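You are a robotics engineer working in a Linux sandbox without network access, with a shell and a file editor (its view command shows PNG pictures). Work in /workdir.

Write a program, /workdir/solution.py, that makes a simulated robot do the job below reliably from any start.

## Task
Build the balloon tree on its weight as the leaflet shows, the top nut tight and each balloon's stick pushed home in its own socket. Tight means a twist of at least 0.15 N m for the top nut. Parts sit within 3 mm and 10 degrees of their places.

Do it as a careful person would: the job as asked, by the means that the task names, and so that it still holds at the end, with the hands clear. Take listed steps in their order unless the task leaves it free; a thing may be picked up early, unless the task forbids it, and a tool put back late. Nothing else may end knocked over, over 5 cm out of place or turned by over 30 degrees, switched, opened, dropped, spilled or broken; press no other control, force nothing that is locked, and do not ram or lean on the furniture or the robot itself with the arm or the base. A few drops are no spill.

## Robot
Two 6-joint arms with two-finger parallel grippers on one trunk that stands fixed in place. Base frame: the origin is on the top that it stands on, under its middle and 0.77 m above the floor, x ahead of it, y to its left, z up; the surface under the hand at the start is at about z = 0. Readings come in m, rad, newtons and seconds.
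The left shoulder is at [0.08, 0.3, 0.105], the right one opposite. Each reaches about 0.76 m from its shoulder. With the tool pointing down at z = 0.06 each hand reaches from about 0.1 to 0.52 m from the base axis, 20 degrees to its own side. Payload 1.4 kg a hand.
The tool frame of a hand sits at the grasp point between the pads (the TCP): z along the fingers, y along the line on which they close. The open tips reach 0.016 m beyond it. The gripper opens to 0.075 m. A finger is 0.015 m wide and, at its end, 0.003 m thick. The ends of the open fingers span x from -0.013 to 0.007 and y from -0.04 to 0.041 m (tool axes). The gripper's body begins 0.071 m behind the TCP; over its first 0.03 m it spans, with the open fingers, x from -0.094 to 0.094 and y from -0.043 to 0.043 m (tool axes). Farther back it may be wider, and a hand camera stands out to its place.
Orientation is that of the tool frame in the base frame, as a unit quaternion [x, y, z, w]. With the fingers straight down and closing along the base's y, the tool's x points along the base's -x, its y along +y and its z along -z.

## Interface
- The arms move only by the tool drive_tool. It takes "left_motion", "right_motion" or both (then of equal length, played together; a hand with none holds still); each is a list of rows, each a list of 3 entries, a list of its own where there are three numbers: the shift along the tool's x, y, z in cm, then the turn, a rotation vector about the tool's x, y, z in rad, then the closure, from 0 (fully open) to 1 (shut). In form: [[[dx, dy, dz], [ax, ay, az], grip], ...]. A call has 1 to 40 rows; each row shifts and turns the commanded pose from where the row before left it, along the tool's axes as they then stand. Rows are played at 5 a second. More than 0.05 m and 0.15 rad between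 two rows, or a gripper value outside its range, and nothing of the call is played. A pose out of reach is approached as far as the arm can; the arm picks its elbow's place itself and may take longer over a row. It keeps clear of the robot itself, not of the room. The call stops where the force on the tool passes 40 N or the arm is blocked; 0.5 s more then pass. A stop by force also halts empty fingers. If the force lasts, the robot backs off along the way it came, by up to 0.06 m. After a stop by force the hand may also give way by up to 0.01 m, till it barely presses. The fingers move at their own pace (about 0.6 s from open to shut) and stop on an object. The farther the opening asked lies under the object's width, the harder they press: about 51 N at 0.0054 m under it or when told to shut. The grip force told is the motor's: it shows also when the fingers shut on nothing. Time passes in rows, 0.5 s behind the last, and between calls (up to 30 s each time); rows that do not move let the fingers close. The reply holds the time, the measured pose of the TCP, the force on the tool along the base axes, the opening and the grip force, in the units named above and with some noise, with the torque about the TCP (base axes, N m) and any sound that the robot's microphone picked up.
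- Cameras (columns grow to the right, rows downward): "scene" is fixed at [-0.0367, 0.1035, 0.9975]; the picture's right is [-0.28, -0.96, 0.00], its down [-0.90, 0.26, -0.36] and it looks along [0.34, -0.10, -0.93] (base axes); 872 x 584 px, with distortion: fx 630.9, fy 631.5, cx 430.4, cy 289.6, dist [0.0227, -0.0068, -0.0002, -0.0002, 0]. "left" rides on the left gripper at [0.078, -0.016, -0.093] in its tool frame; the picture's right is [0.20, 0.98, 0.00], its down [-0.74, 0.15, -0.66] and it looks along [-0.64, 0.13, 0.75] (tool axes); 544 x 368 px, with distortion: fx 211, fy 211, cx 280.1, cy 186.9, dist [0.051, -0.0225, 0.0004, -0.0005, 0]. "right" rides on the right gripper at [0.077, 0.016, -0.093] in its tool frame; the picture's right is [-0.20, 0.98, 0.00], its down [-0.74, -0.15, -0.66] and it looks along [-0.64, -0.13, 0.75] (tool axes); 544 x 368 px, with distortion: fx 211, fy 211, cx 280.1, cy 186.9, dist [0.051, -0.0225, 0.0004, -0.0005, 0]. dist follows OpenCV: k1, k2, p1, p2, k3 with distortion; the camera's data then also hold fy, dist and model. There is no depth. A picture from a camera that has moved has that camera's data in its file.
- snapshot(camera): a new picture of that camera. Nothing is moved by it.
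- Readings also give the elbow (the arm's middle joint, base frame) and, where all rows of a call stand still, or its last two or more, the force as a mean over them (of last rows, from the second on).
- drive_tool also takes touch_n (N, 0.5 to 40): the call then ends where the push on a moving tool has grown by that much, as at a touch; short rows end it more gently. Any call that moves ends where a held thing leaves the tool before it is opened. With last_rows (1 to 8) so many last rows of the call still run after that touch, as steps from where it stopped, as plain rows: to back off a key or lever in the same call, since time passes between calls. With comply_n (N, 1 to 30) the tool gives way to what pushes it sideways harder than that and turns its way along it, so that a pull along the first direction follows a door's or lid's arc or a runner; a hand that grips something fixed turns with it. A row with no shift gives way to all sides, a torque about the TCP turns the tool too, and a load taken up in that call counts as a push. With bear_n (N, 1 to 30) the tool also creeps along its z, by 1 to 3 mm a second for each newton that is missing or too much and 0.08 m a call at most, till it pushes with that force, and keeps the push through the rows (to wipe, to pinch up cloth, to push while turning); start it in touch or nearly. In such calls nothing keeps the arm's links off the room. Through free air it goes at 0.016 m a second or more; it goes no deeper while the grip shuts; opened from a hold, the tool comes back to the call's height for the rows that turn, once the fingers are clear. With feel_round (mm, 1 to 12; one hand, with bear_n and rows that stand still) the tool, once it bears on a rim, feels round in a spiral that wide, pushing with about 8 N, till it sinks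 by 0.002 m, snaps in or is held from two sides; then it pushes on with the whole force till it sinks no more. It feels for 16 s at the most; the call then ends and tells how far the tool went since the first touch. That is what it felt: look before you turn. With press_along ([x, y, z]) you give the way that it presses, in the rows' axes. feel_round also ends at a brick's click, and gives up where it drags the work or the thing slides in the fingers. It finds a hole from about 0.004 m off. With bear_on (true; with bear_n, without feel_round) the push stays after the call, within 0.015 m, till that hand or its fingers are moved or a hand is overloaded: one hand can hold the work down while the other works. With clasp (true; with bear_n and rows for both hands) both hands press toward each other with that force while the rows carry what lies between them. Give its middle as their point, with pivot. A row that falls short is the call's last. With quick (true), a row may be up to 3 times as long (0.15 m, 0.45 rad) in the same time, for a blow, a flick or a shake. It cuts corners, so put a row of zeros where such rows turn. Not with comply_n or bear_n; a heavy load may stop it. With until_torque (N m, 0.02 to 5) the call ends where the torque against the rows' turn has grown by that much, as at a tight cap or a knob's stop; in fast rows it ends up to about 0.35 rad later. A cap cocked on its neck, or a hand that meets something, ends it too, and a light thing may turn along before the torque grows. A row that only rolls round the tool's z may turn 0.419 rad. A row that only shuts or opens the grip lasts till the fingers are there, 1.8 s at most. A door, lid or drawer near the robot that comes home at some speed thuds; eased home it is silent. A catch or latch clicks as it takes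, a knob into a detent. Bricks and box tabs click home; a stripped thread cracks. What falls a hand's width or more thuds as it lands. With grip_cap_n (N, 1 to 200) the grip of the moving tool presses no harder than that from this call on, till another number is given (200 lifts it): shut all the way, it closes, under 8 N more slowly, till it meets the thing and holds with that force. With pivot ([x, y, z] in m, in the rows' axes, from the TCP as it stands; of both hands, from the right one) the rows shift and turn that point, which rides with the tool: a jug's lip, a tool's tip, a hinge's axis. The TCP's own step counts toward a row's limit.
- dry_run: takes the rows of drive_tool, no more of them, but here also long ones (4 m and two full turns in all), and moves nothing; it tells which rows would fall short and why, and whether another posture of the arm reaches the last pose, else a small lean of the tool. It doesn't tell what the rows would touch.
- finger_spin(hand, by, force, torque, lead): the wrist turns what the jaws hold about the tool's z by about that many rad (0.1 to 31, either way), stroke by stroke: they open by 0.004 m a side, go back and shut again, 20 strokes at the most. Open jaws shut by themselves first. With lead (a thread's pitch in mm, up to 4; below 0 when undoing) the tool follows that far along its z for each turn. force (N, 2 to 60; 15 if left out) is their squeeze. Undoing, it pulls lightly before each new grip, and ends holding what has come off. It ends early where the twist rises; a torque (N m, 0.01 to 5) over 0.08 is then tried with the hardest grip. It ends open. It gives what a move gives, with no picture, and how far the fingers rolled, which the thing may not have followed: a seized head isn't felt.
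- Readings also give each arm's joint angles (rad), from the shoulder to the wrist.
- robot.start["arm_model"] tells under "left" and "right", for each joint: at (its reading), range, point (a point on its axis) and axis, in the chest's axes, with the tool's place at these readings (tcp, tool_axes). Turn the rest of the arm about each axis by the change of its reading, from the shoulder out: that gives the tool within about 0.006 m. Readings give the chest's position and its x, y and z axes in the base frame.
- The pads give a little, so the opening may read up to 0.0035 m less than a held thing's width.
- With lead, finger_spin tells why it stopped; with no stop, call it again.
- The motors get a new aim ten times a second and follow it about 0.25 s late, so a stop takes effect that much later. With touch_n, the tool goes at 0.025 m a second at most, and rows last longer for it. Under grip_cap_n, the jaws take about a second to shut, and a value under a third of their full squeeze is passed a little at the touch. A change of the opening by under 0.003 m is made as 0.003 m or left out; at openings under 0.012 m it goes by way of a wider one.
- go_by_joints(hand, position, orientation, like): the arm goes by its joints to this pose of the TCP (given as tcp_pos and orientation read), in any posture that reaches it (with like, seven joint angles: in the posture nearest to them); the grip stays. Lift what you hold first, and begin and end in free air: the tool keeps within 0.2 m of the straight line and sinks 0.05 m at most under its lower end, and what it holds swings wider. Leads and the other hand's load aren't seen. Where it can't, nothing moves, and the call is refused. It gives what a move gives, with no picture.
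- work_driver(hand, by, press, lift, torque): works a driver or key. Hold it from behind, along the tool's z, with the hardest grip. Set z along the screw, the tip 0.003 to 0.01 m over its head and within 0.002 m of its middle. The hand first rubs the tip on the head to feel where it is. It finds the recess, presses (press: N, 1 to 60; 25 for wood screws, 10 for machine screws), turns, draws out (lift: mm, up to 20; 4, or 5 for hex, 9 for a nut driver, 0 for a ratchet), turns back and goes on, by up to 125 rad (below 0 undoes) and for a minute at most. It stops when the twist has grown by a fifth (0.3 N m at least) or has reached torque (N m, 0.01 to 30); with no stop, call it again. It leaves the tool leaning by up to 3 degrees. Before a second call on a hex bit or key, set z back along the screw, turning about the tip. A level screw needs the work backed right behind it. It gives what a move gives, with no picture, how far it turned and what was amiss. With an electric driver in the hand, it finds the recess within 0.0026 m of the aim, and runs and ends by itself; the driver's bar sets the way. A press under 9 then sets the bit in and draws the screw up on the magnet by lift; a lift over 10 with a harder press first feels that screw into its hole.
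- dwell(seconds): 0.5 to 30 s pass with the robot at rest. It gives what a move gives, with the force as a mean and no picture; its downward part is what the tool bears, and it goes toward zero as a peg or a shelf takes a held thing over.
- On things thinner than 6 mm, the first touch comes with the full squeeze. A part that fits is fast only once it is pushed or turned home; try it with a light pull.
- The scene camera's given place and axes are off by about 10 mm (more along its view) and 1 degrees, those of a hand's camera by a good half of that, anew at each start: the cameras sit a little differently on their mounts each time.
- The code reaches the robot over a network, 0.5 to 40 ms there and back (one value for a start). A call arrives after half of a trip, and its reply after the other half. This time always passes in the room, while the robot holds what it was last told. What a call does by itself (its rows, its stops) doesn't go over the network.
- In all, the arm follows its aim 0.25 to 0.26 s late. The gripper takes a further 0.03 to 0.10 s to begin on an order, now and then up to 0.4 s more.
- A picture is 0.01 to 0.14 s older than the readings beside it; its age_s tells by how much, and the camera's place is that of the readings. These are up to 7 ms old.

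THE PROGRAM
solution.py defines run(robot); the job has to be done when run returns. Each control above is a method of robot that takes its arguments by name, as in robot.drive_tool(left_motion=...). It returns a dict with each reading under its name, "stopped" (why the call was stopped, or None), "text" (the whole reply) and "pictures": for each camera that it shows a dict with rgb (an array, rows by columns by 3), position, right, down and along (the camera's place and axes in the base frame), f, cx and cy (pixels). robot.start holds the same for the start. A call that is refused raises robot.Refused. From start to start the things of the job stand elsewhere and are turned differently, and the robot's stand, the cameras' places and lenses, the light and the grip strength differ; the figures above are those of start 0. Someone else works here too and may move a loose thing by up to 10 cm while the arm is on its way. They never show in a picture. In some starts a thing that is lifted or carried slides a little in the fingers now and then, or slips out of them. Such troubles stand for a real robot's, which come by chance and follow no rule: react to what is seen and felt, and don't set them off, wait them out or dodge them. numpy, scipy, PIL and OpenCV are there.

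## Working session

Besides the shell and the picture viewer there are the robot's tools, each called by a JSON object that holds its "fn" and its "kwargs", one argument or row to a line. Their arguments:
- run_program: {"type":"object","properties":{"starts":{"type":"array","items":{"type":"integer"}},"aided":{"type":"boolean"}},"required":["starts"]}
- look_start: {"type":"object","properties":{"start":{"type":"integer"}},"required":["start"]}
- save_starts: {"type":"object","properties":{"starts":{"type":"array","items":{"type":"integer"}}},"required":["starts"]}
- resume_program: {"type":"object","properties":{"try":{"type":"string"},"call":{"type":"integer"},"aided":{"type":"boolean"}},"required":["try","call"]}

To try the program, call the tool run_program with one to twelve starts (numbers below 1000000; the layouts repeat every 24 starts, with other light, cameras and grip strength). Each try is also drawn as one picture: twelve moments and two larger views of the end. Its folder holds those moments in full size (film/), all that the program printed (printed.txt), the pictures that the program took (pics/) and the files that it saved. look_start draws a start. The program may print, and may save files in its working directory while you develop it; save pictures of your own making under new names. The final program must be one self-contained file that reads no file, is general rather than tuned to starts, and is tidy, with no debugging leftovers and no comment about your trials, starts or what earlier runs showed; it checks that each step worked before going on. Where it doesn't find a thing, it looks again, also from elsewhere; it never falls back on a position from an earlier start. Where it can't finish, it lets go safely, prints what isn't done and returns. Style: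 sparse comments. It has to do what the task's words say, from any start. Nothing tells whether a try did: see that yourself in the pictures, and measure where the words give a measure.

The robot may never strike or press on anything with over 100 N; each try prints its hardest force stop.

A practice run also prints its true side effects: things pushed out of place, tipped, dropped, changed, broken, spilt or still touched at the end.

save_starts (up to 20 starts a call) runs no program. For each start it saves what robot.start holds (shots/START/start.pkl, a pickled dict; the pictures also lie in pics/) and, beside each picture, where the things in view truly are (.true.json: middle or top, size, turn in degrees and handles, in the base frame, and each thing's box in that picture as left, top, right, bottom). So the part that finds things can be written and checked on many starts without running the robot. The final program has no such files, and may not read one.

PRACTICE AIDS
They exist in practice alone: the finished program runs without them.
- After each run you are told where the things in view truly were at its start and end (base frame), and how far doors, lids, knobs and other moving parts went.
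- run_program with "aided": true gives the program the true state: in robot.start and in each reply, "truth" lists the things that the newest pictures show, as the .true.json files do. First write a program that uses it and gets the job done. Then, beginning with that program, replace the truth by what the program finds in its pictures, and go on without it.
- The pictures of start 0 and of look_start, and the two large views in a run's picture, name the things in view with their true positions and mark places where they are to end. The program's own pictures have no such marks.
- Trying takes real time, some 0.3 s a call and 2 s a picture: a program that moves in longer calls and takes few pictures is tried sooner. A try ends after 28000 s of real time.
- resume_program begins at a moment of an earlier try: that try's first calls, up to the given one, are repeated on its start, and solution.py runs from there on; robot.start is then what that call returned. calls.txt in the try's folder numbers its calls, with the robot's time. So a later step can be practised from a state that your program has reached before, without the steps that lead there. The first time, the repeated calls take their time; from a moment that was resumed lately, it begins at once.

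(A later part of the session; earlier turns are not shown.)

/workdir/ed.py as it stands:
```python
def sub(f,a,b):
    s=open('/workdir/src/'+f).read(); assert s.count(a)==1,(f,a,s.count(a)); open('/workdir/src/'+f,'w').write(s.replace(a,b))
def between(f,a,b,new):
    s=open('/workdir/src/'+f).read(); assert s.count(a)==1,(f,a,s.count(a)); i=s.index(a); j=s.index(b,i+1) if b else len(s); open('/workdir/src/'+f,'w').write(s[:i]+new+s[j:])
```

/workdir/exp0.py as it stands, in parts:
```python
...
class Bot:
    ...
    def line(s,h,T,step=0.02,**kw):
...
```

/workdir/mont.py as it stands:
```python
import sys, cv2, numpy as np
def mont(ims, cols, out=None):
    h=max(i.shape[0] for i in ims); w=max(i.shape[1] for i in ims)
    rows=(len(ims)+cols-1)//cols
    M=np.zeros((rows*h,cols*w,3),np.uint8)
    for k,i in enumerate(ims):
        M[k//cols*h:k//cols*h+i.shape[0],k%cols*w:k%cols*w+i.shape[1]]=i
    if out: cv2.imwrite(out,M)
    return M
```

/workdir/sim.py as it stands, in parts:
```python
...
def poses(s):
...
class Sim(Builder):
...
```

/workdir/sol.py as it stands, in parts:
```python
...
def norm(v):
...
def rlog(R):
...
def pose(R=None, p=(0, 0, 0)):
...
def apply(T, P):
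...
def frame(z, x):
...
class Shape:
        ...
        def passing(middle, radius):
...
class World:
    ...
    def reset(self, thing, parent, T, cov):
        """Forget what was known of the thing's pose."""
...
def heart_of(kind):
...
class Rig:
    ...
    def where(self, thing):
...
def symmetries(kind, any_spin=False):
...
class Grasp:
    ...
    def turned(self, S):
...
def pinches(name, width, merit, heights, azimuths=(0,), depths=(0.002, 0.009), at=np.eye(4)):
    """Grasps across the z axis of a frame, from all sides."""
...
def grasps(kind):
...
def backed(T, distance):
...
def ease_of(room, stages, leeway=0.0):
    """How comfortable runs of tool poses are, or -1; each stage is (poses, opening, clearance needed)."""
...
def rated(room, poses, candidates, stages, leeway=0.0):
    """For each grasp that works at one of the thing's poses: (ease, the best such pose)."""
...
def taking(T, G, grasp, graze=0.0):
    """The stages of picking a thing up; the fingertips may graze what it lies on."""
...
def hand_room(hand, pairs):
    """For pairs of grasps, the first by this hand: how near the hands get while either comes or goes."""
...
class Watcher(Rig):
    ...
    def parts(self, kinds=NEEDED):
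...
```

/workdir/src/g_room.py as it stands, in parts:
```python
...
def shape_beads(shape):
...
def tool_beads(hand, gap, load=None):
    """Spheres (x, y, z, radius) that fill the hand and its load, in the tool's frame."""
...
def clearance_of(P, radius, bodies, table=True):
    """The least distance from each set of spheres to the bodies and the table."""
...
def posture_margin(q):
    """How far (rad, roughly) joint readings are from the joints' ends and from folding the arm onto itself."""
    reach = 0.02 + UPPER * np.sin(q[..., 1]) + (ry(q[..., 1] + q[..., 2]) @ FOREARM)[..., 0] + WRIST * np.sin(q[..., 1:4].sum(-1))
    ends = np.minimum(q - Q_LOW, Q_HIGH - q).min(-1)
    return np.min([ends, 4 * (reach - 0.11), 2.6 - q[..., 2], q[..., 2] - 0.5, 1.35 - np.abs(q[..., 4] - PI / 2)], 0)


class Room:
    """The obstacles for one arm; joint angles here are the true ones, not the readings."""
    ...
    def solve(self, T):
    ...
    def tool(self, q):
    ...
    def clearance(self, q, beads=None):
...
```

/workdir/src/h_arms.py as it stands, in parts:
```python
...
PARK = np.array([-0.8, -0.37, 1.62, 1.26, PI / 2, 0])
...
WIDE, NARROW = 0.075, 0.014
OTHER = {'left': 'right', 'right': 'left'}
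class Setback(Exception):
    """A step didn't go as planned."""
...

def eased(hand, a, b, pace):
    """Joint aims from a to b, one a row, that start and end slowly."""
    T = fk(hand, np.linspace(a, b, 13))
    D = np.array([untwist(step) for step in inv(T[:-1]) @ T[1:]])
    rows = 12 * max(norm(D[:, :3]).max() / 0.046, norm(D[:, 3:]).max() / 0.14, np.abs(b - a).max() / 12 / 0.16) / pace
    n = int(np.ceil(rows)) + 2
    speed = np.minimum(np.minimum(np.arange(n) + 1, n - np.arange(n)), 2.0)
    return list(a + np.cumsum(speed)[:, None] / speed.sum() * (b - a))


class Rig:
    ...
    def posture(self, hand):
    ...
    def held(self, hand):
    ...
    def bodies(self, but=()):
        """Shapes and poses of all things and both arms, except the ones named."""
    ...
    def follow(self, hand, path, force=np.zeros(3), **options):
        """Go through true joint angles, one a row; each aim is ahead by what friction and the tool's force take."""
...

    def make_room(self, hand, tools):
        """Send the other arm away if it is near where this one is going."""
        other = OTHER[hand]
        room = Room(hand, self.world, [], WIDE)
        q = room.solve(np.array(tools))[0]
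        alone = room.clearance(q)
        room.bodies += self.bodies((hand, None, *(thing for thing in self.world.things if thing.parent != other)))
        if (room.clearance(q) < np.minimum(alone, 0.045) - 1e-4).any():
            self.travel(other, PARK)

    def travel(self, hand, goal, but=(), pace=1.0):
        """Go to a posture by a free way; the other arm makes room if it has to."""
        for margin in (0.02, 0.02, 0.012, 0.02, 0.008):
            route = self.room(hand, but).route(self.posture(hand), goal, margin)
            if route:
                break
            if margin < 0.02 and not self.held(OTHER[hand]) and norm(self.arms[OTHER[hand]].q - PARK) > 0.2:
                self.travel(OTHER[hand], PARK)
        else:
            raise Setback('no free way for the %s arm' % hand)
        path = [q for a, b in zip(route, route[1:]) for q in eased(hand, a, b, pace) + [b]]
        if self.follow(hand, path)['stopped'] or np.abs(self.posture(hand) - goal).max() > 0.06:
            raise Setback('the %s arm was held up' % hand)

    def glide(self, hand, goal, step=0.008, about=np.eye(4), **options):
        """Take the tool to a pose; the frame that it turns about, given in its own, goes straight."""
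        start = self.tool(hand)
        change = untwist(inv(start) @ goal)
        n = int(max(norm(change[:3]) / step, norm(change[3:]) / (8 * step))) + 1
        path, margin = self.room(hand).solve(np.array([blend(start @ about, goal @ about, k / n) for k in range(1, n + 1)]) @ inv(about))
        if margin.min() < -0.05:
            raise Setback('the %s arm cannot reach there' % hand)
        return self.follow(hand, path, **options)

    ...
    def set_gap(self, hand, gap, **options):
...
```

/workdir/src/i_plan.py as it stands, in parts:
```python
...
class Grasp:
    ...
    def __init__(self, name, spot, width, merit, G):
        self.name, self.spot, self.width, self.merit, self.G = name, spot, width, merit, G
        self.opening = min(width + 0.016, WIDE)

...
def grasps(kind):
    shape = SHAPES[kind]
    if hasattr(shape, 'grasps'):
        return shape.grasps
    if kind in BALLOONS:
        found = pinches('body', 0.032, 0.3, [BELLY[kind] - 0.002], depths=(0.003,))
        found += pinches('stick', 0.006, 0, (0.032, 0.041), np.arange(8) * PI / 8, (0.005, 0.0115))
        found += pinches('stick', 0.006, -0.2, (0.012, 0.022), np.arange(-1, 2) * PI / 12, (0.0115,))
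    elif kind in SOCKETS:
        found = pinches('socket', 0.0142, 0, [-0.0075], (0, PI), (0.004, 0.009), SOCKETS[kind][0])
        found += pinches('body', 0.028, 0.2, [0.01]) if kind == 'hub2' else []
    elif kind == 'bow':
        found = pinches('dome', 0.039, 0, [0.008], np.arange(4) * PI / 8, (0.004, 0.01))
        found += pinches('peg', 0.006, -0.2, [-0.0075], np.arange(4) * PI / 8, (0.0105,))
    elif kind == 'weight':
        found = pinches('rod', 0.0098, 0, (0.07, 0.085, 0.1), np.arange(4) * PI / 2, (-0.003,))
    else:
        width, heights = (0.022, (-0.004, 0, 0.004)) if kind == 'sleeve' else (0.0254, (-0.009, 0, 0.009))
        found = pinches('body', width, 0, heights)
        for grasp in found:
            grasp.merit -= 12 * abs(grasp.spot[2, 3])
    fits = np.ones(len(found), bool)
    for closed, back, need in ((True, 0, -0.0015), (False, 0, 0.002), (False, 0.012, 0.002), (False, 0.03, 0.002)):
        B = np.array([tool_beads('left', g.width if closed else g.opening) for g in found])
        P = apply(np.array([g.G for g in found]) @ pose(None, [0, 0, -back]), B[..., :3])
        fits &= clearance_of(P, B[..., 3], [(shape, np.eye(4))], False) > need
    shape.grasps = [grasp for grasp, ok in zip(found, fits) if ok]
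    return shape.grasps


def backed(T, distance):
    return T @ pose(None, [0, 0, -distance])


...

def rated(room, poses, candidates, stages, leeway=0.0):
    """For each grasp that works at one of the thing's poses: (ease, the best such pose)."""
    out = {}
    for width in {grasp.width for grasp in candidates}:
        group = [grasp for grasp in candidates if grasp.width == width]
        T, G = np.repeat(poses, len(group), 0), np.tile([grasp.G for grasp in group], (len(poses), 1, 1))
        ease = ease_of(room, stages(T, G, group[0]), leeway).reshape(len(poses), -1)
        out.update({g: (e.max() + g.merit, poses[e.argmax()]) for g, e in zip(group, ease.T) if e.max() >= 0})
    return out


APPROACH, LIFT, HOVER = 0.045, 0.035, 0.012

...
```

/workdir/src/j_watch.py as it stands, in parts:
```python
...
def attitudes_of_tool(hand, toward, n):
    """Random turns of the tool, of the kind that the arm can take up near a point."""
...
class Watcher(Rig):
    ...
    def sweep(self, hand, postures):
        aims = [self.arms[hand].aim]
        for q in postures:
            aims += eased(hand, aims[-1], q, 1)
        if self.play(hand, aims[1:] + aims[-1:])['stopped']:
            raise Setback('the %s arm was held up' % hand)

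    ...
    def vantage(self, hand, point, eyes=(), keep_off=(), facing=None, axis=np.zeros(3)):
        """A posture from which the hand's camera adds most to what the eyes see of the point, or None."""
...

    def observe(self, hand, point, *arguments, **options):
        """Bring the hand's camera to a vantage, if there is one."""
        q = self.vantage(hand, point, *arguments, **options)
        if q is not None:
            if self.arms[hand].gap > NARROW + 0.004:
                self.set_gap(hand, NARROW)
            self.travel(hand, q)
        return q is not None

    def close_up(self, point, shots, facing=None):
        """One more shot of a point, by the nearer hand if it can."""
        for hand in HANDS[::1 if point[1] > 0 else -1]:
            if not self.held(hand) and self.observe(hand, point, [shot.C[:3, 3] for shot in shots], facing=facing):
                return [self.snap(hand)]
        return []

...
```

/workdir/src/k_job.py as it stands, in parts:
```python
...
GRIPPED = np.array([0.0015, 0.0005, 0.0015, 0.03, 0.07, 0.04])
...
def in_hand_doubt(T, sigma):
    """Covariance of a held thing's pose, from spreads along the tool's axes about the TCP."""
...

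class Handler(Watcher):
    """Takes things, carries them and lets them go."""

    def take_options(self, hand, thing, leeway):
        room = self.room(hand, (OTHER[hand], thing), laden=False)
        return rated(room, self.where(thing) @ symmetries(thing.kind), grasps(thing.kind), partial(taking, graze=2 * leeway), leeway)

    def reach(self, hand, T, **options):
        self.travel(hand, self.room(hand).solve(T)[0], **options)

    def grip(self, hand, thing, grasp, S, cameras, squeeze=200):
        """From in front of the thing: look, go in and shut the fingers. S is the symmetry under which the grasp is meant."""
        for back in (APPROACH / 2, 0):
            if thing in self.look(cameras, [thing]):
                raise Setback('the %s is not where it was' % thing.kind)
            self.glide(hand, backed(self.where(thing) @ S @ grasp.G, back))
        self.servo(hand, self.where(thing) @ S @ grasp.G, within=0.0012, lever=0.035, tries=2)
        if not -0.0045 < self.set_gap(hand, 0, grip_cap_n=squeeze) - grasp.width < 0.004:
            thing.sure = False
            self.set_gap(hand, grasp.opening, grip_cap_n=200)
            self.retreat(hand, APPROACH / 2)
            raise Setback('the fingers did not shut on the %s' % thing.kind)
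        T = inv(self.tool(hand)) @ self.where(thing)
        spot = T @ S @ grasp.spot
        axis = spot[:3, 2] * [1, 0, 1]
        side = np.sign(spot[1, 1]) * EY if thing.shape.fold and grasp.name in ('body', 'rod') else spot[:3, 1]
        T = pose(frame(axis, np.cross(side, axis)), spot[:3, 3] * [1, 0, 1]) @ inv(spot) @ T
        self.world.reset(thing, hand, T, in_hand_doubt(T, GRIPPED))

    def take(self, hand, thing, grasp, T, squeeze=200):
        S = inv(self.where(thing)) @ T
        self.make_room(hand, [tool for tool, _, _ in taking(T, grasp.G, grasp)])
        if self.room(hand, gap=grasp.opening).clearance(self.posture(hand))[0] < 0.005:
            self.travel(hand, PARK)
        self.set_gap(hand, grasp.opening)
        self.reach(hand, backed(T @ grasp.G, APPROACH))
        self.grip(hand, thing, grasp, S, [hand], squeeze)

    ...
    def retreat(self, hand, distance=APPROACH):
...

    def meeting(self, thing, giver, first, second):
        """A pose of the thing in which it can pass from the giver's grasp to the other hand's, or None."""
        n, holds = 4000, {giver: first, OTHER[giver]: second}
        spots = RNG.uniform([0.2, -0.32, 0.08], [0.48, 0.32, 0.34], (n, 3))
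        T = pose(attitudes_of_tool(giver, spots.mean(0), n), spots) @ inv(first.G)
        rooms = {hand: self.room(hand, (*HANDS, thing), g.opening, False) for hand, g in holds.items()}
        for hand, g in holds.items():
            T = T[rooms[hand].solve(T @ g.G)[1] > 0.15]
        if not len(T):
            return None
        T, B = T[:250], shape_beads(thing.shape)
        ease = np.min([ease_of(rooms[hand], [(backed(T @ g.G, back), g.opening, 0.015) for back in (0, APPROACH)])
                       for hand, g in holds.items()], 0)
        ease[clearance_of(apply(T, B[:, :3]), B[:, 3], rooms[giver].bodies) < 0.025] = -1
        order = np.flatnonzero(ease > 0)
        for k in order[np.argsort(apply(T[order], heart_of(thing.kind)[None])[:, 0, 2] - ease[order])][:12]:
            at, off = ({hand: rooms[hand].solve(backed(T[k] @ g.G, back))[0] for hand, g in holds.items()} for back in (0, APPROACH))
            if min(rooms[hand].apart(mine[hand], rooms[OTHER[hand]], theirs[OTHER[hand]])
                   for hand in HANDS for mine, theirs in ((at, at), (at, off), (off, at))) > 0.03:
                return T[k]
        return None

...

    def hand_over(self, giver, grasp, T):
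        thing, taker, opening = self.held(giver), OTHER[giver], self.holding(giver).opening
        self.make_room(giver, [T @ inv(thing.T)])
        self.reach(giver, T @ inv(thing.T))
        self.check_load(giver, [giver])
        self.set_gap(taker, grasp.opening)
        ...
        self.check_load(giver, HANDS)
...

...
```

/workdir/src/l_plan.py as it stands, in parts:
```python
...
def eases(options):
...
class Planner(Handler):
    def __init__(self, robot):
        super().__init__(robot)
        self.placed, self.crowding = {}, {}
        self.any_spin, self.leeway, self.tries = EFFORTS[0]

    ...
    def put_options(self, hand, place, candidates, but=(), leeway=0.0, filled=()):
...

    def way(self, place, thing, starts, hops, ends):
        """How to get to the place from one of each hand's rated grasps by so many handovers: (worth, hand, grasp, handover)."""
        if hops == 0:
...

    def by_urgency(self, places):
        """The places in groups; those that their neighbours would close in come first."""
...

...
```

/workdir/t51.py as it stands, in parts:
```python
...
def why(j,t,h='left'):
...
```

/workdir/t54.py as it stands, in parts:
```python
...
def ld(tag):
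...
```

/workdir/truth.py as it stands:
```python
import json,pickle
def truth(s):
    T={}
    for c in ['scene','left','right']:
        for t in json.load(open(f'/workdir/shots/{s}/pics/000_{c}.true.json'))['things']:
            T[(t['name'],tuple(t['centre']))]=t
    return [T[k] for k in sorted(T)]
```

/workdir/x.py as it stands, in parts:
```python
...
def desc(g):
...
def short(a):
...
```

```bash
cd /workdir && export OMP_NUM_THREADS=1 OPENBLAS_NUM_THREADS=1 && python - <<'E'
from ed import *
between('k_job.py','    def meeting(self','    def hand_over','''    def matches(self, thing, giver, firsts, seconds):
        """Yields pairs of rated grasps, the first by the giver, that fit on the thing together, with poses in which both arms reach."""
        turns, room = symmetries(thing.kind), self.room(OTHER[giver])
        pairs = [(a, b, S) for a in firsts for b in seconds for S in turns[::max(len(turns) // 8, 1)]]
        worth = np.array([firsts[a] + seconds[b] for a, b, _ in pairs])
        some = np.argsort(-worth - 1.5 * RNG.random(len(pairs)))[:1000]
        pairs = [(a, b.turned(S)) for a, b, S in (pairs[k] for k in some)]
        apart = hand_room(giver, pairs)
        for k in np.argsort(-worth[some] - 30 * np.minimum(apart, 0.012) - 0.2 * RNG.random(len(some))):
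            if apart[k] > 0.004:
                T = MIDWAY[giver] @ inv(pairs[k][0].G)
                T = T[room.solve(T @ pairs[k][1].G)[1] > 0.15]
                if len(T):
                    yield *pairs[k], T

    def meeting(self, thing, giver, first, second, T):
        """The best of these poses of the thing for passing it from the giver's grasp to the other hand's, or None."""
        holds = {giver: first, OTHER[giver]: second}
        rooms = {hand: self.room(hand, (*HANDS, thing), g.opening, False) for hand, g in holds.items()}
        T, B = T[:250], shape_beads(thing.shape)
        ease = np.min([ease_of(rooms[hand], [(backed(T @ g.G, back), g.opening, 0.015) for back in (0, APPROACH)])
                       for hand, g in holds.items()], 0)
        ease[clearance_of(apply(T, B[:, :3]), B[:, 3], rooms[giver].bodies) < 0.025] = -1
        order = np.flatnonzero(ease > 0)
        for k in order[np.argsort(apply(T[order], heart_of(thing.kind)[None])[:, 0, 2] - ease[order])][:12]:
            at, off = ({hand: rooms[hand].solve(backed(T[k] @ g.G, back))[0] for hand, g in holds.items()} for back in (0, APPROACH))
            if min(rooms[hand].apart(mine[hand], rooms[OTHER[hand]], theirs[OTHER[hand]])
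                   for hand in HANDS for mine, theirs in ((at, at), (at, off), (off, at))) > 0.03:
                return T[k]
        return None

''')
sub('k_job.py','''class Handler(Watcher):''','''def midway_poses(hand, n=7000):
    """Poses that the tool can take up between the arms."""
    spots = RNG.uniform([0.2, -0.32, 0.08], [0.48, 0.32, 0.34], (n, 3))
    tools = pose(attitudes_of_tool(hand, spots.mean(0), n), spots)
    q, within = ik(hand, tools)
    return tools[within & (posture_margin(q) > 0.15)]


MIDWAY = {hand: midway_poses(hand) for hand in HANDS}


class Handler(Watcher):''')
between('l_plan.py','    def way(self','    def by_urgency','''    def passing(self, thing, giver, firsts, lasts, tries):
        """A handover from one of the giver's rated grasps to one of the other hand's: (first, second, pose), or None."""
        for first, second, Ts in islice(self.matches(thing, giver, firsts, lasts), tries):
            T = self.meeting(thing, giver, first, second, Ts)
            if T is not None:
                return first, second, T
        return None

    def passing_back(self, thing, giver, firsts, lasts, tries):
        """The first of two handovers that lead to another of the giver's own grasps."""
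        between = {**{grasp: grasp.merit for grasp in grasps(thing.kind)}, **self.proven.get(thing.kind, {})}
        for first, second, Ts in islice(self.matches(thing, giver, firsts, between), 4 * tries):
            if self.passing(thing, OTHER[giver], {second: 0}, lasts, 2):
                T = self.meeting(thing, giver, first, second, Ts)
                if T is not None:
                    self.proven.setdefault(thing.kind, {})[second] = 1
                    return first, second, T
        return None

    def way(self, place, thing, starts, hops, ends):
        """How to get to the place from one of each hand's rated grasps by so many handovers: (worth, hand, grasp, handover)."""
        if hops == 0:
            leeway = 0.003 if thing.parent else 0
            return [(starts[hand][grasp] + ease, hand, grasp, None) for hand in starts
                    for grasp, ease in eases(self.put_options(hand, place, list(starts[hand]), (thing,), leeway)).items()]
        if hops == 1:
            ends[place, thing] = {hand: eases(self.put_options(hand, place, grasps(thing.kind), (thing,))) for hand in HANDS}
        found = {}
        for hand in starts:
            lasts = ends[place, thing][OTHER[hand] if hops == 1 else hand]
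            found[hand] = lasts and (self.passing if hops == 1 else self.passing_back)(thing, hand, starts[hand], lasts, self.tries)
        return [(starts[hand][plan[0]], hand, plan[0], plan[1:]) for hand, plan in found.items() if plan]

''')
sub('l_plan.py','self.placed, self.crowding = {}, {}','self.placed, self.crowding, self.proven = {}, {}, {}')
between('h_arms.py','    def make_room(self','    def glide','''    def make_room(self, hand, tools):
        """Send the other arm away if it is near where this one is going."""
        other = OTHER[hand]
        room = Room(hand, self.world, [], WIDE)
        q = room.solve(np.array(tools))[0]
        alone = room.clearance(q)
        room.bodies += self.bodies((hand, None, *(thing for thing in self.world.things if thing.parent != other)))
        if (room.clearance(q) < np.minimum(alone, 0.045) - 1e-4).any():
            if not self.way_to(other, PARK):
                self.travel(hand, PARK)
            self.travel(other, PARK)

    def way_to(self, hand, goal, margins=(0.02, 0.02, 0.012)):
        room, start = self.room(hand), self.posture(hand)
        return next(filter(None, (room.route(start, goal, margin) for margin in margins)), None)

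    def travel(self, hand, goal, route=None):
        """Go to a posture by a free way; the other arm makes room if it has to and is free to."""
        other = OTHER[hand]
        route = route or self.way_to(hand, goal)
        if not route and not self.held(other) and norm(self.arms[other].q - PARK) > 0.2:
            away = self.way_to(other, PARK)
            if away:
                self.travel(other, PARK, away)
        route = route or self.way_to(hand, goal, (0.02, 0.012, 0.012, 0.008, 0.008, 0.008))
        if not route:
            raise Setback('no free way for the %s arm' % hand)
        path = [q for a, b in zip(route, route[1:]) for q in eased(hand, a, b) + [b]]
        if self.follow(hand, path)['stopped'] or np.abs(self.posture(hand) - goal).max() > 0.06:
            raise Setback('the %s arm was held up' % hand)

''')
sub('h_arms.py','def eased(hand, a, b, pace):','def eased(hand, a, b):')
sub('h_arms.py',' / 12 / 0.16) / pace',' / 12 / 0.16)')
sub('j_watch.py','eased(hand, aims[-1], q, 1)','eased(hand, aims[-1], q)')
sub('k_job.py','''    def reach(self, hand, T, **options):
        self.travel(hand, self.room(hand).solve(T)[0], **options)''','''    def reach(self, hand, T):
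        self.travel(hand, self.room(hand).solve(T)[0])''')
between('j_watch.py','    def observe(self','    def close_up','''    def observe(self, hand, point, *arguments, **options):
        """Bring the hand's camera to a vantage, if there is one that it can get to."""
        for _ in range(2):
            q = self.vantage(hand, point, *arguments, **options)
            if q is not None:
                if self.arms[hand].gap > NARROW + 0.004:
                    self.set_gap(hand, NARROW)
                route = self.way_to(hand, q, (0.02, 0.014))
                if route:
                    self.travel(hand, q, route)
                    return True
        return False

''')
E
grep -n "travel(" src/*.py | grep -v "PARK)\|def \|, q)" ; cat > simall.sh <<'E'
#!/bin/bash
# simall.sh SEED layouts...
export OMP_NUM_THREADS=1 OPENBLAS_NUM_THREADS=1
S=$1; shift; python -c "import dev"
printf "%s\n" "$@" | xargs -P2 -I{} python sim.py $S {} 2>&1 | sed 's/ sl[LR]//g; s/ the / /g' | cut -c1-${W:-210}
E
chmod +x simall.sh; time ./simall.sh 0 0 1 2 4 6 9 10 19
```

```text
src/h_arms.py:182:                self.travel(other, PARK, away)
src/j_watch.py:158:                    self.travel(hand, q, route)
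src/k_job.py:36:        self.travel(hand, self.room(hand).solve(T)[0])
0  [280  20  -15 h boL huR huL h nuL puL h puR h stR piR h teL h piR h h teL |  cpu42
1  [243  37  21 h boL huR huR h nuL h puL DOWN:pink z34 h h puL stL~ h teL h piR h piR h h teL |  cpu42
2  [240 -40  0 boR huR huR h nuL puR stL DOWN:pink z30 h h puL h piR teL h h piR h h teL |  cpu40
4  [280  60  -15 boR huR huL nuR puL h h puL DOWN:teal z31 h stR h h teL h piR h piR h h teL |  cpu47
6  [260 -20  -30 boR huR h huL nuL puL stL h h puR piR teL h piR h h teL |  cpu41
9  [280 -80  -15 boR huR huR nuR puL h h stL h h puR h piR piR teL h h teL |  cpu35
10  [260 -20  -0 boR huR huR h nuL puR h stR h h puL h piR piR teL h h teL |  cpu34
19  [220 -40  -30 h h boR huR DOWN:teal z18 huL nuR h puL h puR h h stL piR piR h teL h teL |  cpu38
real	2m48.327s
user	5m22.370s
sys	0m3.527s
```

```bash
cd /workdir && python - <<'E'
from ed import *
sub('h_arms.py','''            if not self.way_to(other, PARK):
                self.travel(hand, PARK)
            self.travel(other, PARK)''','''            route = self.way_to(other, PARK)
            if not route:
                self.travel(hand, PARK)
            self.travel(other, PARK, route)''')
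E
time ./simall.sh 0 3 5 7 8 11 12 13 14 15 17 18 20 21 22 23
```

```text
5  [300  80  -15 boR huR huL nuL puL h stR SETBACK SETBACK | no way was found to bring right purple heart in /  cpu24
3  [280 -20  -150 boR huL huR nuR puR h stR h h puL teR piL h h piL h teR |  cpu45
7  [240 -20  -30 boR huR h h huL h nuL puL DOWN:pink z32 h h puL SETBACK SETBACK | no way was found to bring star in /  cpu30
8  [260 -20  -0 boR huR huR nuR puR h puR stL h piR piR h teL h teL |  cpu41
11  [280 -80  -15 boR huR huR nuL puL h puR stL h piR piR teL h h teL |  cpu33
12  [260 -40  -30 boR huR huR nuR puL h h stL h h puR piR teL h piR h teL |  cpu35
13  [260  40  0 SETBACK DOWN:sleeve z14 boR huR h huL h h nuR h puL h puR h stR piR teL h piR SETBACK | no way was found to bring lower sleeve or bow in / no way was found to bring right teal balloon in /  cpu3
15  [260 -40  -30 boR huR huR h nuL h puL DOWN:pink z32 h h stL h h puL piR teL h h piR h h teL |  cpu43
14  [220 -20  135 boR huR huL nuL h puL DOWN:pink z31 h h puL h h stL h teR piL h piL h h teR |  cpu54
17  [260 -40  -0 boR huR SETBACK SETBACK | no way was found to bring two-socket hub in /  cpu15
18  [280 -20  -180 boR huL huR nuR puL DOWN:pink z31 h h puL h h stL teR piL h piL h teR |  cpu38
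20  [240 -20  -15 boR huR huR nuR puR h puR h h stL piR h teL h teL h piR |  cpu41
21  [300  60  -15 boR huR huR h nuL puL h stR h puR teL h piR h piR h h teL |  cpu37
22  [280 -40  0 h h boR huL huR h nuL h puL DOWN:pink z30 h h puL DOWN:pink z33 DOWN:teal z35 h stL h h piR h teL h teL h h piR |  cpu44
23  [258 -26  9 h boL huR huR h nuL puR h stR h h puL piR teL h teL h piR |  cpu41
real	5m0.043s
user	9m22.693s
sys	0m6.836s
```

```bash
cd /workdir && export OMP_NUM_THREADS=1 OPENBLAS_NUM_THREADS=1 && head -12 simlog/13_0.txt | cut -c1-200; python t54.py 13_0 | cut -c1-230; cat > t57.py <<'E'
from t54 import *
from t51 import why
for tag,kind in (('5_0','purple'),('7_0','star'),('17_0','hub2')):
    j=ld(tag)
    for t in j.parts([kind]):
        if t.parent is None:
            print(t.T[:3,2].round(2)); why(j,t,'left' if t.T[1,3]>0 else 'right')
from mont import *
E
python t57.py 2>&1 | cut -c1-250; python - <<'E'
import cv2,numpy as np
im=[cv2.imread('/workdir/shots/%d/pics/000_scene.png'%k) for k in (5,7,17)]
print([i.shape for i in im])
h=min(i.shape[0] for i in im)
cv2.imwrite('/workdir/v/a.png',np.hstack([cv2.resize(i,(int(i.shape[1]*360/i.shape[0]),360),interpolation=cv2.INTER_AREA) for i in im]))
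E
```

```text
stand_weight  #0 t0
  best_stand  -> [260  40   0] yaw 0 from [362  -1   0] yaw -37, [0.66 0.59 0.89 0.77 0.9  0.86 0.65 0.67 0.64 0.91 0.8  0.9  0.91] #0 t0 cpu8
  take left weight rod/a24/z70 [362  -1   0] #0 t0
    grip left weight rod/a24/z70 [0 0 0] (left) 200 -> gap8.8 F[ 0 -1  0] #4 t0 
choose (<lower sleeve> <bow>) (bow sleeve sleeve) ((False 0 14) (False 0.001 40)) -> (<lower sleeve> sleeve right body/a48/z4 [ 475 -264   12] None) #7 t0 
take right sleeve body/a48/z4 [ 475 -264   12] 200 #7 t0
  grip right sleeve body/a48/z4 [0 0 0] (right) 200 -> gap21.0 F[0 0 0] #11 t0 
fetched block 0/0.00 board 0/0.00
choose (<lower sleeve> <bow>) (sleeve) ((False 0 14) (False 0.001 40)) -> None effort #12 t0 
choose (<lower sleeve> <bow>) (sleeve) ((True 0 14) (True 0.002 40)) -> None spin effort #12 t0 
recover  #12 t0
  set_down right #12 t0
13_0 ['right teal balloon'] [('teal', None, '[182 233   3]')]
  right teal balloon left 6 body/a59/z103:1.2 body/a48/z103:1.2 body/a36/z103:1.2 body/a72/z103:1.1 body/a24/z103:0.9 body/a84/z103:0.8
  right teal balloon right 0 
[ 0.03 -0.99  0.12]
purple [174 223   3] all 0 leeway 0 0 0 no parts 0 no slab 0 nothing 4 without {}
  down 237 reach [(0, np.int64(89)), (0.05, np.int64(75)), (0.1, np.int64(62))]
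[0. 0. 1.]
star [443 308   3] all 0 leeway 0 0 2 no parts 0 no slab 0 nothing 4 without {}
  down 56 reach [(0, np.int64(30)), (0.05, np.int64(27)), (0.1, np.int64(25))]
[-0.48 -0.87  0.  ]
hub2 [ 217 -329   14] all 0 leeway 0 0 0 no parts 0 no slab 0 nothing 0 without {}
  down 0 reach [(0, np.int64(0)), (0.05, np.int64(0)), (0.1, np.int64(0))]
[(584, 872, 3), (584, 872, 3), (584, 872, 3)]
```

View /workdir/v/a.png

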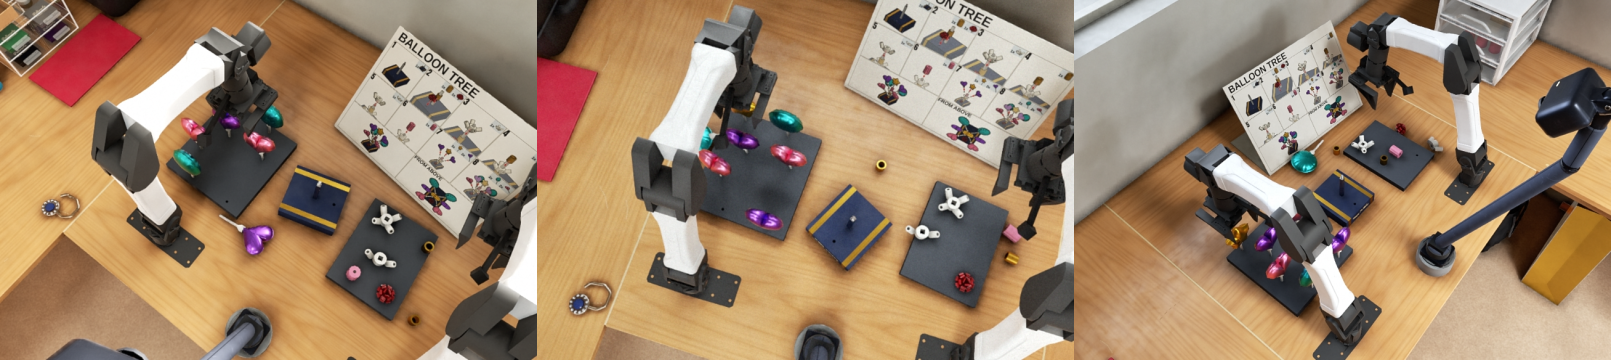

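```bash
cd /workdir && export OMP_NUM_THREADS=1 OPENBLAS_NUM_THREADS=1 && cat > t58.py <<'E'
from sim import *
LOG[0]=open('/dev/null','w')
def variant(kind,az,tilt):
    out=[]
    for a in az:
        for t in tilt:
            at=pose(None,[0,0,BELLY[kind]-.002])@pose(rz(np.radians(a))@rx(np.radians(t)))
            out+=pinches('body',.032,.3,[0],depths=(.003,),at=at)
    out=[g for g in out if g.G[2,2]<.3]
    for g in out: g.opening=.052
    return out
V={'0':([0],[0]),'a12':([-12,12],[0]),'a24':([-24,24],[0]),'a36':([-36,36],[0]),'t7':([0],[-7,7]),'t14':([0],[-14,14])}
for n in range(24):
    j=Sim(n,0); j.world.reset(j.weight,None,pose(None,[.26,-.02,0]),np.zeros((6,6))); line=[]
    for t in j.parts(BALLOONS):
        if t.T[2,2]<.95: continue
        gone=[o for o in j.parts(('star','purple')) if t.kind in('pink','teal')]
        room=j.room('left',('right',t,*gone),laden=False); P=t.T@symmetries(t.kind)
        c=[len(rated(room,P,variant(t.kind,*v),taking)) for v in V.values()]
        if c[0]<2:
            r=norm(t.T[:2,3]-[.06,.3]); st=len(rated(room,P,[g for g in grasps(t.kind) if g.name=='stick'],taking))
            line.append('%s r%.0f st%d %s'%(t.kind[:2],r*1e3,st,','.join(map(str,c))))
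    print(n,' | '.join(line))
E
python t58.py
```

```text
0 pi r206 st10 0,0,6,12,6,10 | te r142 st0 0,0,0,0,0,0
1 st r354 st0 0,1,10,12,5,7 | pi r210 st5 0,2,3,3,6,8 | pu r276 st0 0,5,8,9,8,9 | te r132 st0 0,0,0,0,0,0 | te r351 st1 0,9,10,8,11,12
2 pi r213 st6 0,0,1,5,3,8 | pu r188 st0 1,2,0,0,2,2 | pu r285 st0 0,1,9,10,8,9 | te r140 st0 0,0,0,0,0,0
3 pi r214 st9 0,0,6,13,6,10 | pu r289 st0 0,5,10,10,10,10 | te r148 st0 0,0,0,0,0,0
4 pu r160 st5 0,2,0,0,2,1 | pu r291 st0 1,9,12,9,9,8 | te r359 st1 0,10,15,8,11,11
5 st r371 st0 1,2,11,13,5,6 | te r151 st3 0,0,0,1,0,0 | te r365 st1 0,8,14,8,10,13
6 pi r205 st6 1,5,5,2,8,10
7 st r383 st0 0,0,11,11,6,8 | pu r305 st0 0,3,10,10,9,8 | te r384 st0 0,9,10,7,10,14
8 pi r211 st4 0,1,6,10,7,10 | pu r281 st0 0,5,8,9,10,10 | te r141 st0 0,0,0,0,0,0
9 pi r214 st7 0,4,13,15,8,10
10 pi r187 st5 0,0,2,7,4,8 | pu r263 st0 0,7,11,10,10,11 | te r128 st0 0,0,0,0,0,0
11 pi r207 st6 0,0,5,9,6,10 | te r150 st0 0,0,0,0,0,0
12 pi r215 st11 0,4,11,19,8,10
13 pi r213 st10 0,1,9,14,7,10 | pu r289 st0 0,8,11,9,9,10
14 st r358 st0 0,1,15,13,10,10 | pi r212 st6 0,0,1,7,0,8 | pu r284 st0 0,0,8,10,8,9
15 pi r213 st7 0,0,3,10,7,9 | pu r284 st0 0,6,11,10,10,9 | te r140 st0 0,0,0,0,0,0
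16 
17 st r355 st0 0,11,15,12,10,11 | pi r209 st7 0,0,2,8,5,9 | pu r282 st0 0,5,10,10,9,10 | te r141 st0 0,0,0,0,0,0
18 st r357 st0 0,11,14,10,10,11 | pi r210 st7 0,0,4,8,5,9 | pu r282 st0 0,4,11,10,8,9 | te r138 st0 0,0,0,0,0,0
19 pi r214 st5 0,2,8,10,7,10 | te r155 st0 0,0,0,0,0,1
20 st r352 st0 1,6,11,6,2,3 | pi r206 st10 0,0,7,12,6,10 | te r133 st0 0,0,0,0,0,0
21 te r137 st2 0,0,0,0,0,0
22 st r363 st0 0,5,13,11,7,9 | pi r218 st5 0,3,4,6,7,7 | pu r287 st0 0,5,10,10,9,10 | te r144 st1 0,0,0,0,0,0
23 st r362 st1 0,8,12,8,9,10 | pi r214 st4 0,0,3,7,4,8 | pu r291 st0 0,6,5,10,9,9
```

```bash
cd /workdir && export OMP_NUM_THREADS=1 OPENBLAS_NUM_THREADS=1 && python - <<'E'
from ed import *
between('i_plan.py','def rated(room','APPROACH, LIFT','''def rated(room, poses, candidates, stages, leeway=0.0, skew=0.0):
    """For each grasp that works at one of the thing's poses, turned by skew about the pads: (ease, the best such pose)."""
    out = {}
    for width in {grasp.width for grasp in candidates}:
        group = [grasp for grasp in candidates if grasp.width == width]
        pads = (poses[:, None] @ np.array([grasp.spot for grasp in group]))[..., :3, 3]
        T = pose(rz(skew), pads - pads @ rz(skew).T) @ poses[:, None]
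        G = np.tile([grasp.G for grasp in group], (len(poses), 1, 1))
        ease = ease_of(room, stages(T.reshape(-1, 4, 4), G, group[0]), leeway).reshape(len(poses), -1)
        out.update({g: (e.max() + g.merit, T[e.argmax(), k]) for k, (g, e) in enumerate(zip(group, ease.T)) if e.max() >= 0})
    return out


''')
between('k_job.py','    def take_options(self','    def reach(','''    def take_options(self, hand, thing, leeway, extra=()):
        """Rated grasps, each with the pose to take the thing at. A balloon may be taken askew: the closing fingers turn it."""
        room, at, found = self.room(hand, (OTHER[hand], thing), laden=False), self.where(thing), {}
        room.bodies += extra
        for skew in (0, 0.2, -0.2, 0.4, -0.4)[:5 if thing.kind in BALLOONS else 1]:
            options = rated(room, at @ symmetries(thing.kind), grasps(thing.kind), partial(taking, graze=2 * leeway), leeway, skew)
            for grasp, (ease, T) in options.items():
                if ease - abs(skew) > found.get(grasp, [-9])[0] and (not skew or open_round(thing.shape, inv(at) @ T @ grasp.G, grasp.opening)):
                    found[grasp] = ease - abs(skew), T
        return found

''')
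between('i_plan.py','    fits = np.ones(len(found)','def backed','''    G, B = np.array([g.G for g in found]), np.array([tool_beads('left', g.width) for g in found])
    fits = clearance_of(apply(G, B[..., :3]), B[..., 3], [(shape, np.eye(4))], False) > -0.0015
    shape.grasps = [grasp for grasp, ok in zip(found, fits) if ok and open_round(shape, grasp.G, grasp.opening)]
    return shape.grasps


def open_round(shape, G, opening):
    """Whether the open hand gets to this pose in the shape's frame without touching it."""
    B, way = tool_beads('left', opening), np.array([backed(G, back) for back in (0, 0.012, 0.03)])
    return clearance_of(apply(way, B[:, :3]), B[:, 3], [(shape, np.eye(4))], False).min() > 0.002


''')
sub('i_plan.py','self.opening = min(width + 0.016, WIDE)','self.opening = width + (0.022 if abs(width - 0.032) < 0.003 else 0.016)')
sub('i_plan.py',"[-0.0075], (0, PI), (0.004, 0.009)","[-0.0075], np.arange(4) * PI / 2, (0.004, 0.009)")
sub('g_room.py','4 * (reach - 0.11)','4 * (reach - 0.095)')
between('k_job.py',"        if not -0.0045 < self.set_gap","    def take(self",'''        meant = max(symmetries(thing.kind), key=lambda X: np.sum(X * S))
        skew = norm(rlog(meant[:3, :3].T @ S[:3, :3]))
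        if not -0.0045 < self.set_gap(hand, 0, grip_cap_n=squeeze) - grasp.width < 0.004 + 0.015 * skew:
            thing.sure = False
            self.set_gap(hand, grasp.opening, grip_cap_n=200)
            self.retreat(hand, APPROACH / 2)
            raise Setback('the fingers did not shut on the %s' % thing.kind)
        T = inv(self.tool(hand)) @ self.where(thing)
        spot = T @ meant @ grasp.spot
        axis = spot[:3, 2] * [1, 0, 1]
        side = np.sign(spot[1, 1]) * EY if thing.shape.fold and grasp.name in ('body', 'rod') else spot[:3, 1]
        T = pose(frame(axis, np.cross(side, axis)), spot[:3, 3] * [1, 0, 1]) @ inv(spot) @ T
        self.world.reset(thing, hand, T, in_hand_doubt(T, GRIPPED) + np.diag([0, 0, 0, 0, 0, (0.6 * skew) ** 2]))

''')
E
cat > t59.py <<'E'
from sim import *
LOG[0]=open('/dev/null','w')
for n in map(int,sys.argv[1:]):
    j=Sim(n,0); j.world.reset(j.weight,None,pose(None,[.26,-.02,0]),np.zeros((6,6))); line=[]
    for t in j.parts():
        if t.kind not in BALLOONS: j.ignored=[]
        else: j.ignored=j.parts(('star','purple','pink') if t.kind=='teal' else ('star','purple') if t.kind=='pink' else ())
        o=[(e,g) for h in HANDS for g,(e,_) in j.take_options(h,t,0).items()]
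        if len(o)<6 or max(e for e,g in o)<.55:
            r=norm(np.abs(t.T[:2,3])-[.06,.3]); line.append('%s%s r%.0f n%d %s'%(t.kind[:4],'_'*bool(t.T[2,2]<.95),r*1e3,len(o),'%.1f%s'%(max(o,key=lambda x:x[0])[0],max(o,key=lambda x:x[0])[1].name[0]) if o else ''))
    print(n,' | '.join(line))
E
time (python t59.py $(seq 0 11) > o0.txt 2>&1 & python t59.py $(seq 12 23) > o1.txt 2>&1; wait); cat o0.txt o1.txt
```

```text
0 slee_ r366 n0 
1 star r354 n8 0.5b | purp_ r230 n5 0.3s
2 star_ r424 n13 0.4s | bow_ r172 n0  | purp r285 n6 0.5b
3 star_ r351 n0  | bow r174 n17 0.5d
4 star_ r369 n0  | bow r194 n9 0.4d | teal_ r179 n0 
5 bow r213 n15 0.5d | purp_ r137 n0 
6 purp_ r149 n7 0.5s | teal_ r266 n6 0.4s
7 bow r165 n14 0.4d | teal_ r344 n3 0.5s
8 star_ r339 n3 -0.0s | purp r281 n5 0.7b
9 star_ r426 n2 -0.1s | bow r170 n16 0.4d | purp_ r207 n7 0.3s | teal_ r206 n6 0.5s
10 
11 star_ r357 n12 0.5s
12 bow r174 n17 0.4d | teal_ r127 n0 
13 star_ r417 n4 0.4s | bow r174 n16 0.4d | slee r162 n24 0.5b | teal_ r139 n0  | nut_ r237 n2 0.4b
14 purp r284 n6 0.5b
15 star_ r258 n0  | bow r181 n17 0.5d
16 bow r169 n14 0.4d | purp_ r217 n13 0.5s | slee r221 n10 0.4b
17 hub2_ r159 n0 
18 bow r174 n17 0.5d | purp_ r166 n2 0.1s | teal_ r532 n0 
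19 star_ r369 n2 0.3s | slee r392 n0  | nut_ r170 n38 0.5b
20 
21 bow r191 n14 0.5d | slee r306 n0 
22 purp_ r180 n8 0.5s
23 
real	0m22.269s
user	0m43.605s
sys	0m0.388s
```

```bash
cd /workdir && export OMP_NUM_THREADS=1 OPENBLAS_NUM_THREADS=1 && cat > t60.py <<'E'
from t54 import *
LOG[0]=open('/dev/null','w')
def reasons(j,t,h):
    room=j.room(h,(OTHER[h],t),laden=False); G=grasps(t.kind); P=j.where(t)@symmetries(t.kind); rows=[]
    for g in G:
        for T in P:
            st=taking(T,g.G,g,0.002); sol=[room.solve(s[0]) for s in st]; m=min(s[1] for s in sol)
            if m<-.05: continue
            free=Room(h,j.world,[],WIDE)
            c0=min(free.clearance(s[0],tool_beads(h,x[1]))[0]-x[2] for s,x in zip(sol,st))
            if c0<-.006: continue
            c=min(room.clearance(s[0],tool_beads(h,x[1]))[0]-x[2] for s,x in zip(sol,st))
            rows.append((min(c*100,m-.1),desc(g),'m%.2f c0 %.1f c %.1f'%(m,c0*1e3,c*1e3)))
    return ' ; '.join('%s %s'%r[1:] for r in sorted(rows)[::-1][:4])
if __name__=='__main__':
  for n,kind in ((0,'sleeve'),(2,'bow'),(3,'star'),(4,'star'),(4,'teal'),(5,'purple'),(12,'teal'),(13,'teal'),(15,'star'),(17,'hub2'),(18,'teal'),(19,'sleeve'),(21,'sleeve')):
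    j=Sim(n,0); j.world.reset(j.weight,None,pose(None,[.26,-.02,0]),np.zeros((6,6)))
    j.ignored=j.parts(('star','purple','pink') if kind=='teal' else ())
    for t in j.parts([kind]):
        if t not in j.ignored and not any(j.take_options(h,t,0) for h in HANDS):
            h='left' if t.T[1,3]>0 else 'right'
            print(n,kind,short(t.T),t.T[:3,2].round(1),[sum(len(j.take_options(h,t,l)) for h in HANDS) for l in (.001,.002)],reasons(j,t,h))
E
python t60.py | cut -c1-240
```

```text
0 sleeve [ 426 -311   11] [-1.   0.1  0. ] [0, 4] body/a96/z4 m0.45 c0 -1.3 c -2.2 ; body/a-84/z-4 m0.45 c0 -1.3 c -2.2 ; body/a-72/z-4 m0.67 c0 -2.6 c -2.6 ; body/a108/z4 m0.67 c0 -2.6 c -2.6
2 bow [ 231 -314   11] [-0.3 -0.6  0.8] [8, 17] dome/a-35/z8 m0.26 c0 4.5 c 0.5 ; dome/a-47/z8 m0.20 c0 4.5 c 0.5 ; dome/a36/z8 m0.15 c0 4.6 c 0.6 ; dome/a-59/z8 m0.12 c0 4.6 c 0.6
3 star [411 297  33] [ 0.6  0.8 -0.2] [5, 11] stick/a96/z32 m0.18 c0 23.1 c 1.1 ; stick/a108/z32 m0.37 c0 22.1 c 0.1 ; stick/a96/z41 m0.17 c0 21.5 c -0.5 ; stick/a108/z41 m0.37 c0 20.5 c -1.5
4 star [426 255  25] [-0.4  0.9  0.1] [0, 0] stick/a-47/z32 m0.06 c0 17.2 c -12.3 ; stick/a-47/z32 m0.09 c0 12.2 c -12.9 ; stick/a-59/z41 m-0.04 c0 19.5 c -14.1 ; stick/a-59/z41 m-0.01 c0 13.9 c -18.5
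4 teal [220 381  31] [-0.7 -0.7 -0.1] [6, 13] stick/a-108/z32 m0.28 c0 12.7 c 0.5 ; stick/a-119/z32 m0.17 c0 22.4 c 0.4 ; stick/a-131/z32 m0.05 c0 22.6 c 0.6 ; stick/a-131/z41 m0.07 c0 21.3 c -0.7
5 purple [174 223   3] [ 0.  -1.   0.1] [0, 3] stick/a84/z41 m0.15 c0 2.8 c -2.6 ; stick/a72/z41 m0.27 c0 3.4 c -2.7 ; stick/a72/z32 m0.24 c0 2.3 c -2.8 ; stick/a84/z32 m0.13 c0 -3.0 c -3.0
12 teal [178 348   3] [-0.4 -0.9  0.1] [3, 13] stick/a-95/z41 m0.06 c0 -0.8 c -0.8 ; stick/a84/z41 m0.10 c0 -0.5 c -2.3 ; stick/a-72/z41 m0.14 c0 -1.5 c -2.5 ; stick/a-59/z41 m0.10 c0 -2.8 c -2.8
13 teal [182 233   3] [-0.4  0.9  0.1] [1, 5] stick/a-59/z41 m0.08 c0 -2.8 c -5.1 ; stick/a-72/z41 m0.14 c0 -1.5 c -5.7 ; stick/a-84/z41 m0.20 c0 -0.4 c -5.9 ; stick/a-59/z32 m0.08 c0 -3.9 c -6.9
15 star [312 356  25] [ 0.8 -0.6  0.1] [3, 8] stick/a-95/z32 m0.14 c0 20.4 c -3.3 ; stick/a-84/z32 m0.06 c0 20.5 c -3.8 ; stick/a108/z32 m0.27 c0 17.8 c -4.2 ; stick/a108/z41 m0.28 c0 19.0 c -6.3
17 hub2 [ 217 -329   14] [-0.5 -0.9  0. ] [0, 0] 
18 teal [ 554 -102    3] [-0.5  0.9  0.1] [4, 19] stick/a-84/z41 m0.64 c0 -0.4 c -0.4 ; stick/a84/z41 m0.50 c0 -0.5 c -0.8 ; stick/a-72/z41 m0.55 c0 -1.5 c -1.5 ; stick/a96/z41 m0.40 c0 -1.9 c -1.9
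19 sleeve [ 408 -120   12] [0. 0. 1.] [0, 0] body/a-168/z0 m0.50 c0 -2.8 c -3.0 ; body/a11/z0 m0.50 c0 -2.8 c -3.0 ; body/a179/z-4 m0.30 c0 2.5 c -3.2 ; body/a0/z4 m0.30 c0 2.5 c -3.2
21 sleeve [282 -89  30] [0. 0. 1.] [0, 0] body/a48/z4 m0.19 c0 23.7 c -4.9 ; body/a-131/z-4 m0.19 c0 23.7 c -4.9 ; body/a-24/z4 m0.04 c0 27.6 c -5.3 ; body/a156/z-4 m0.04 c0 27.6 c -5.3
```

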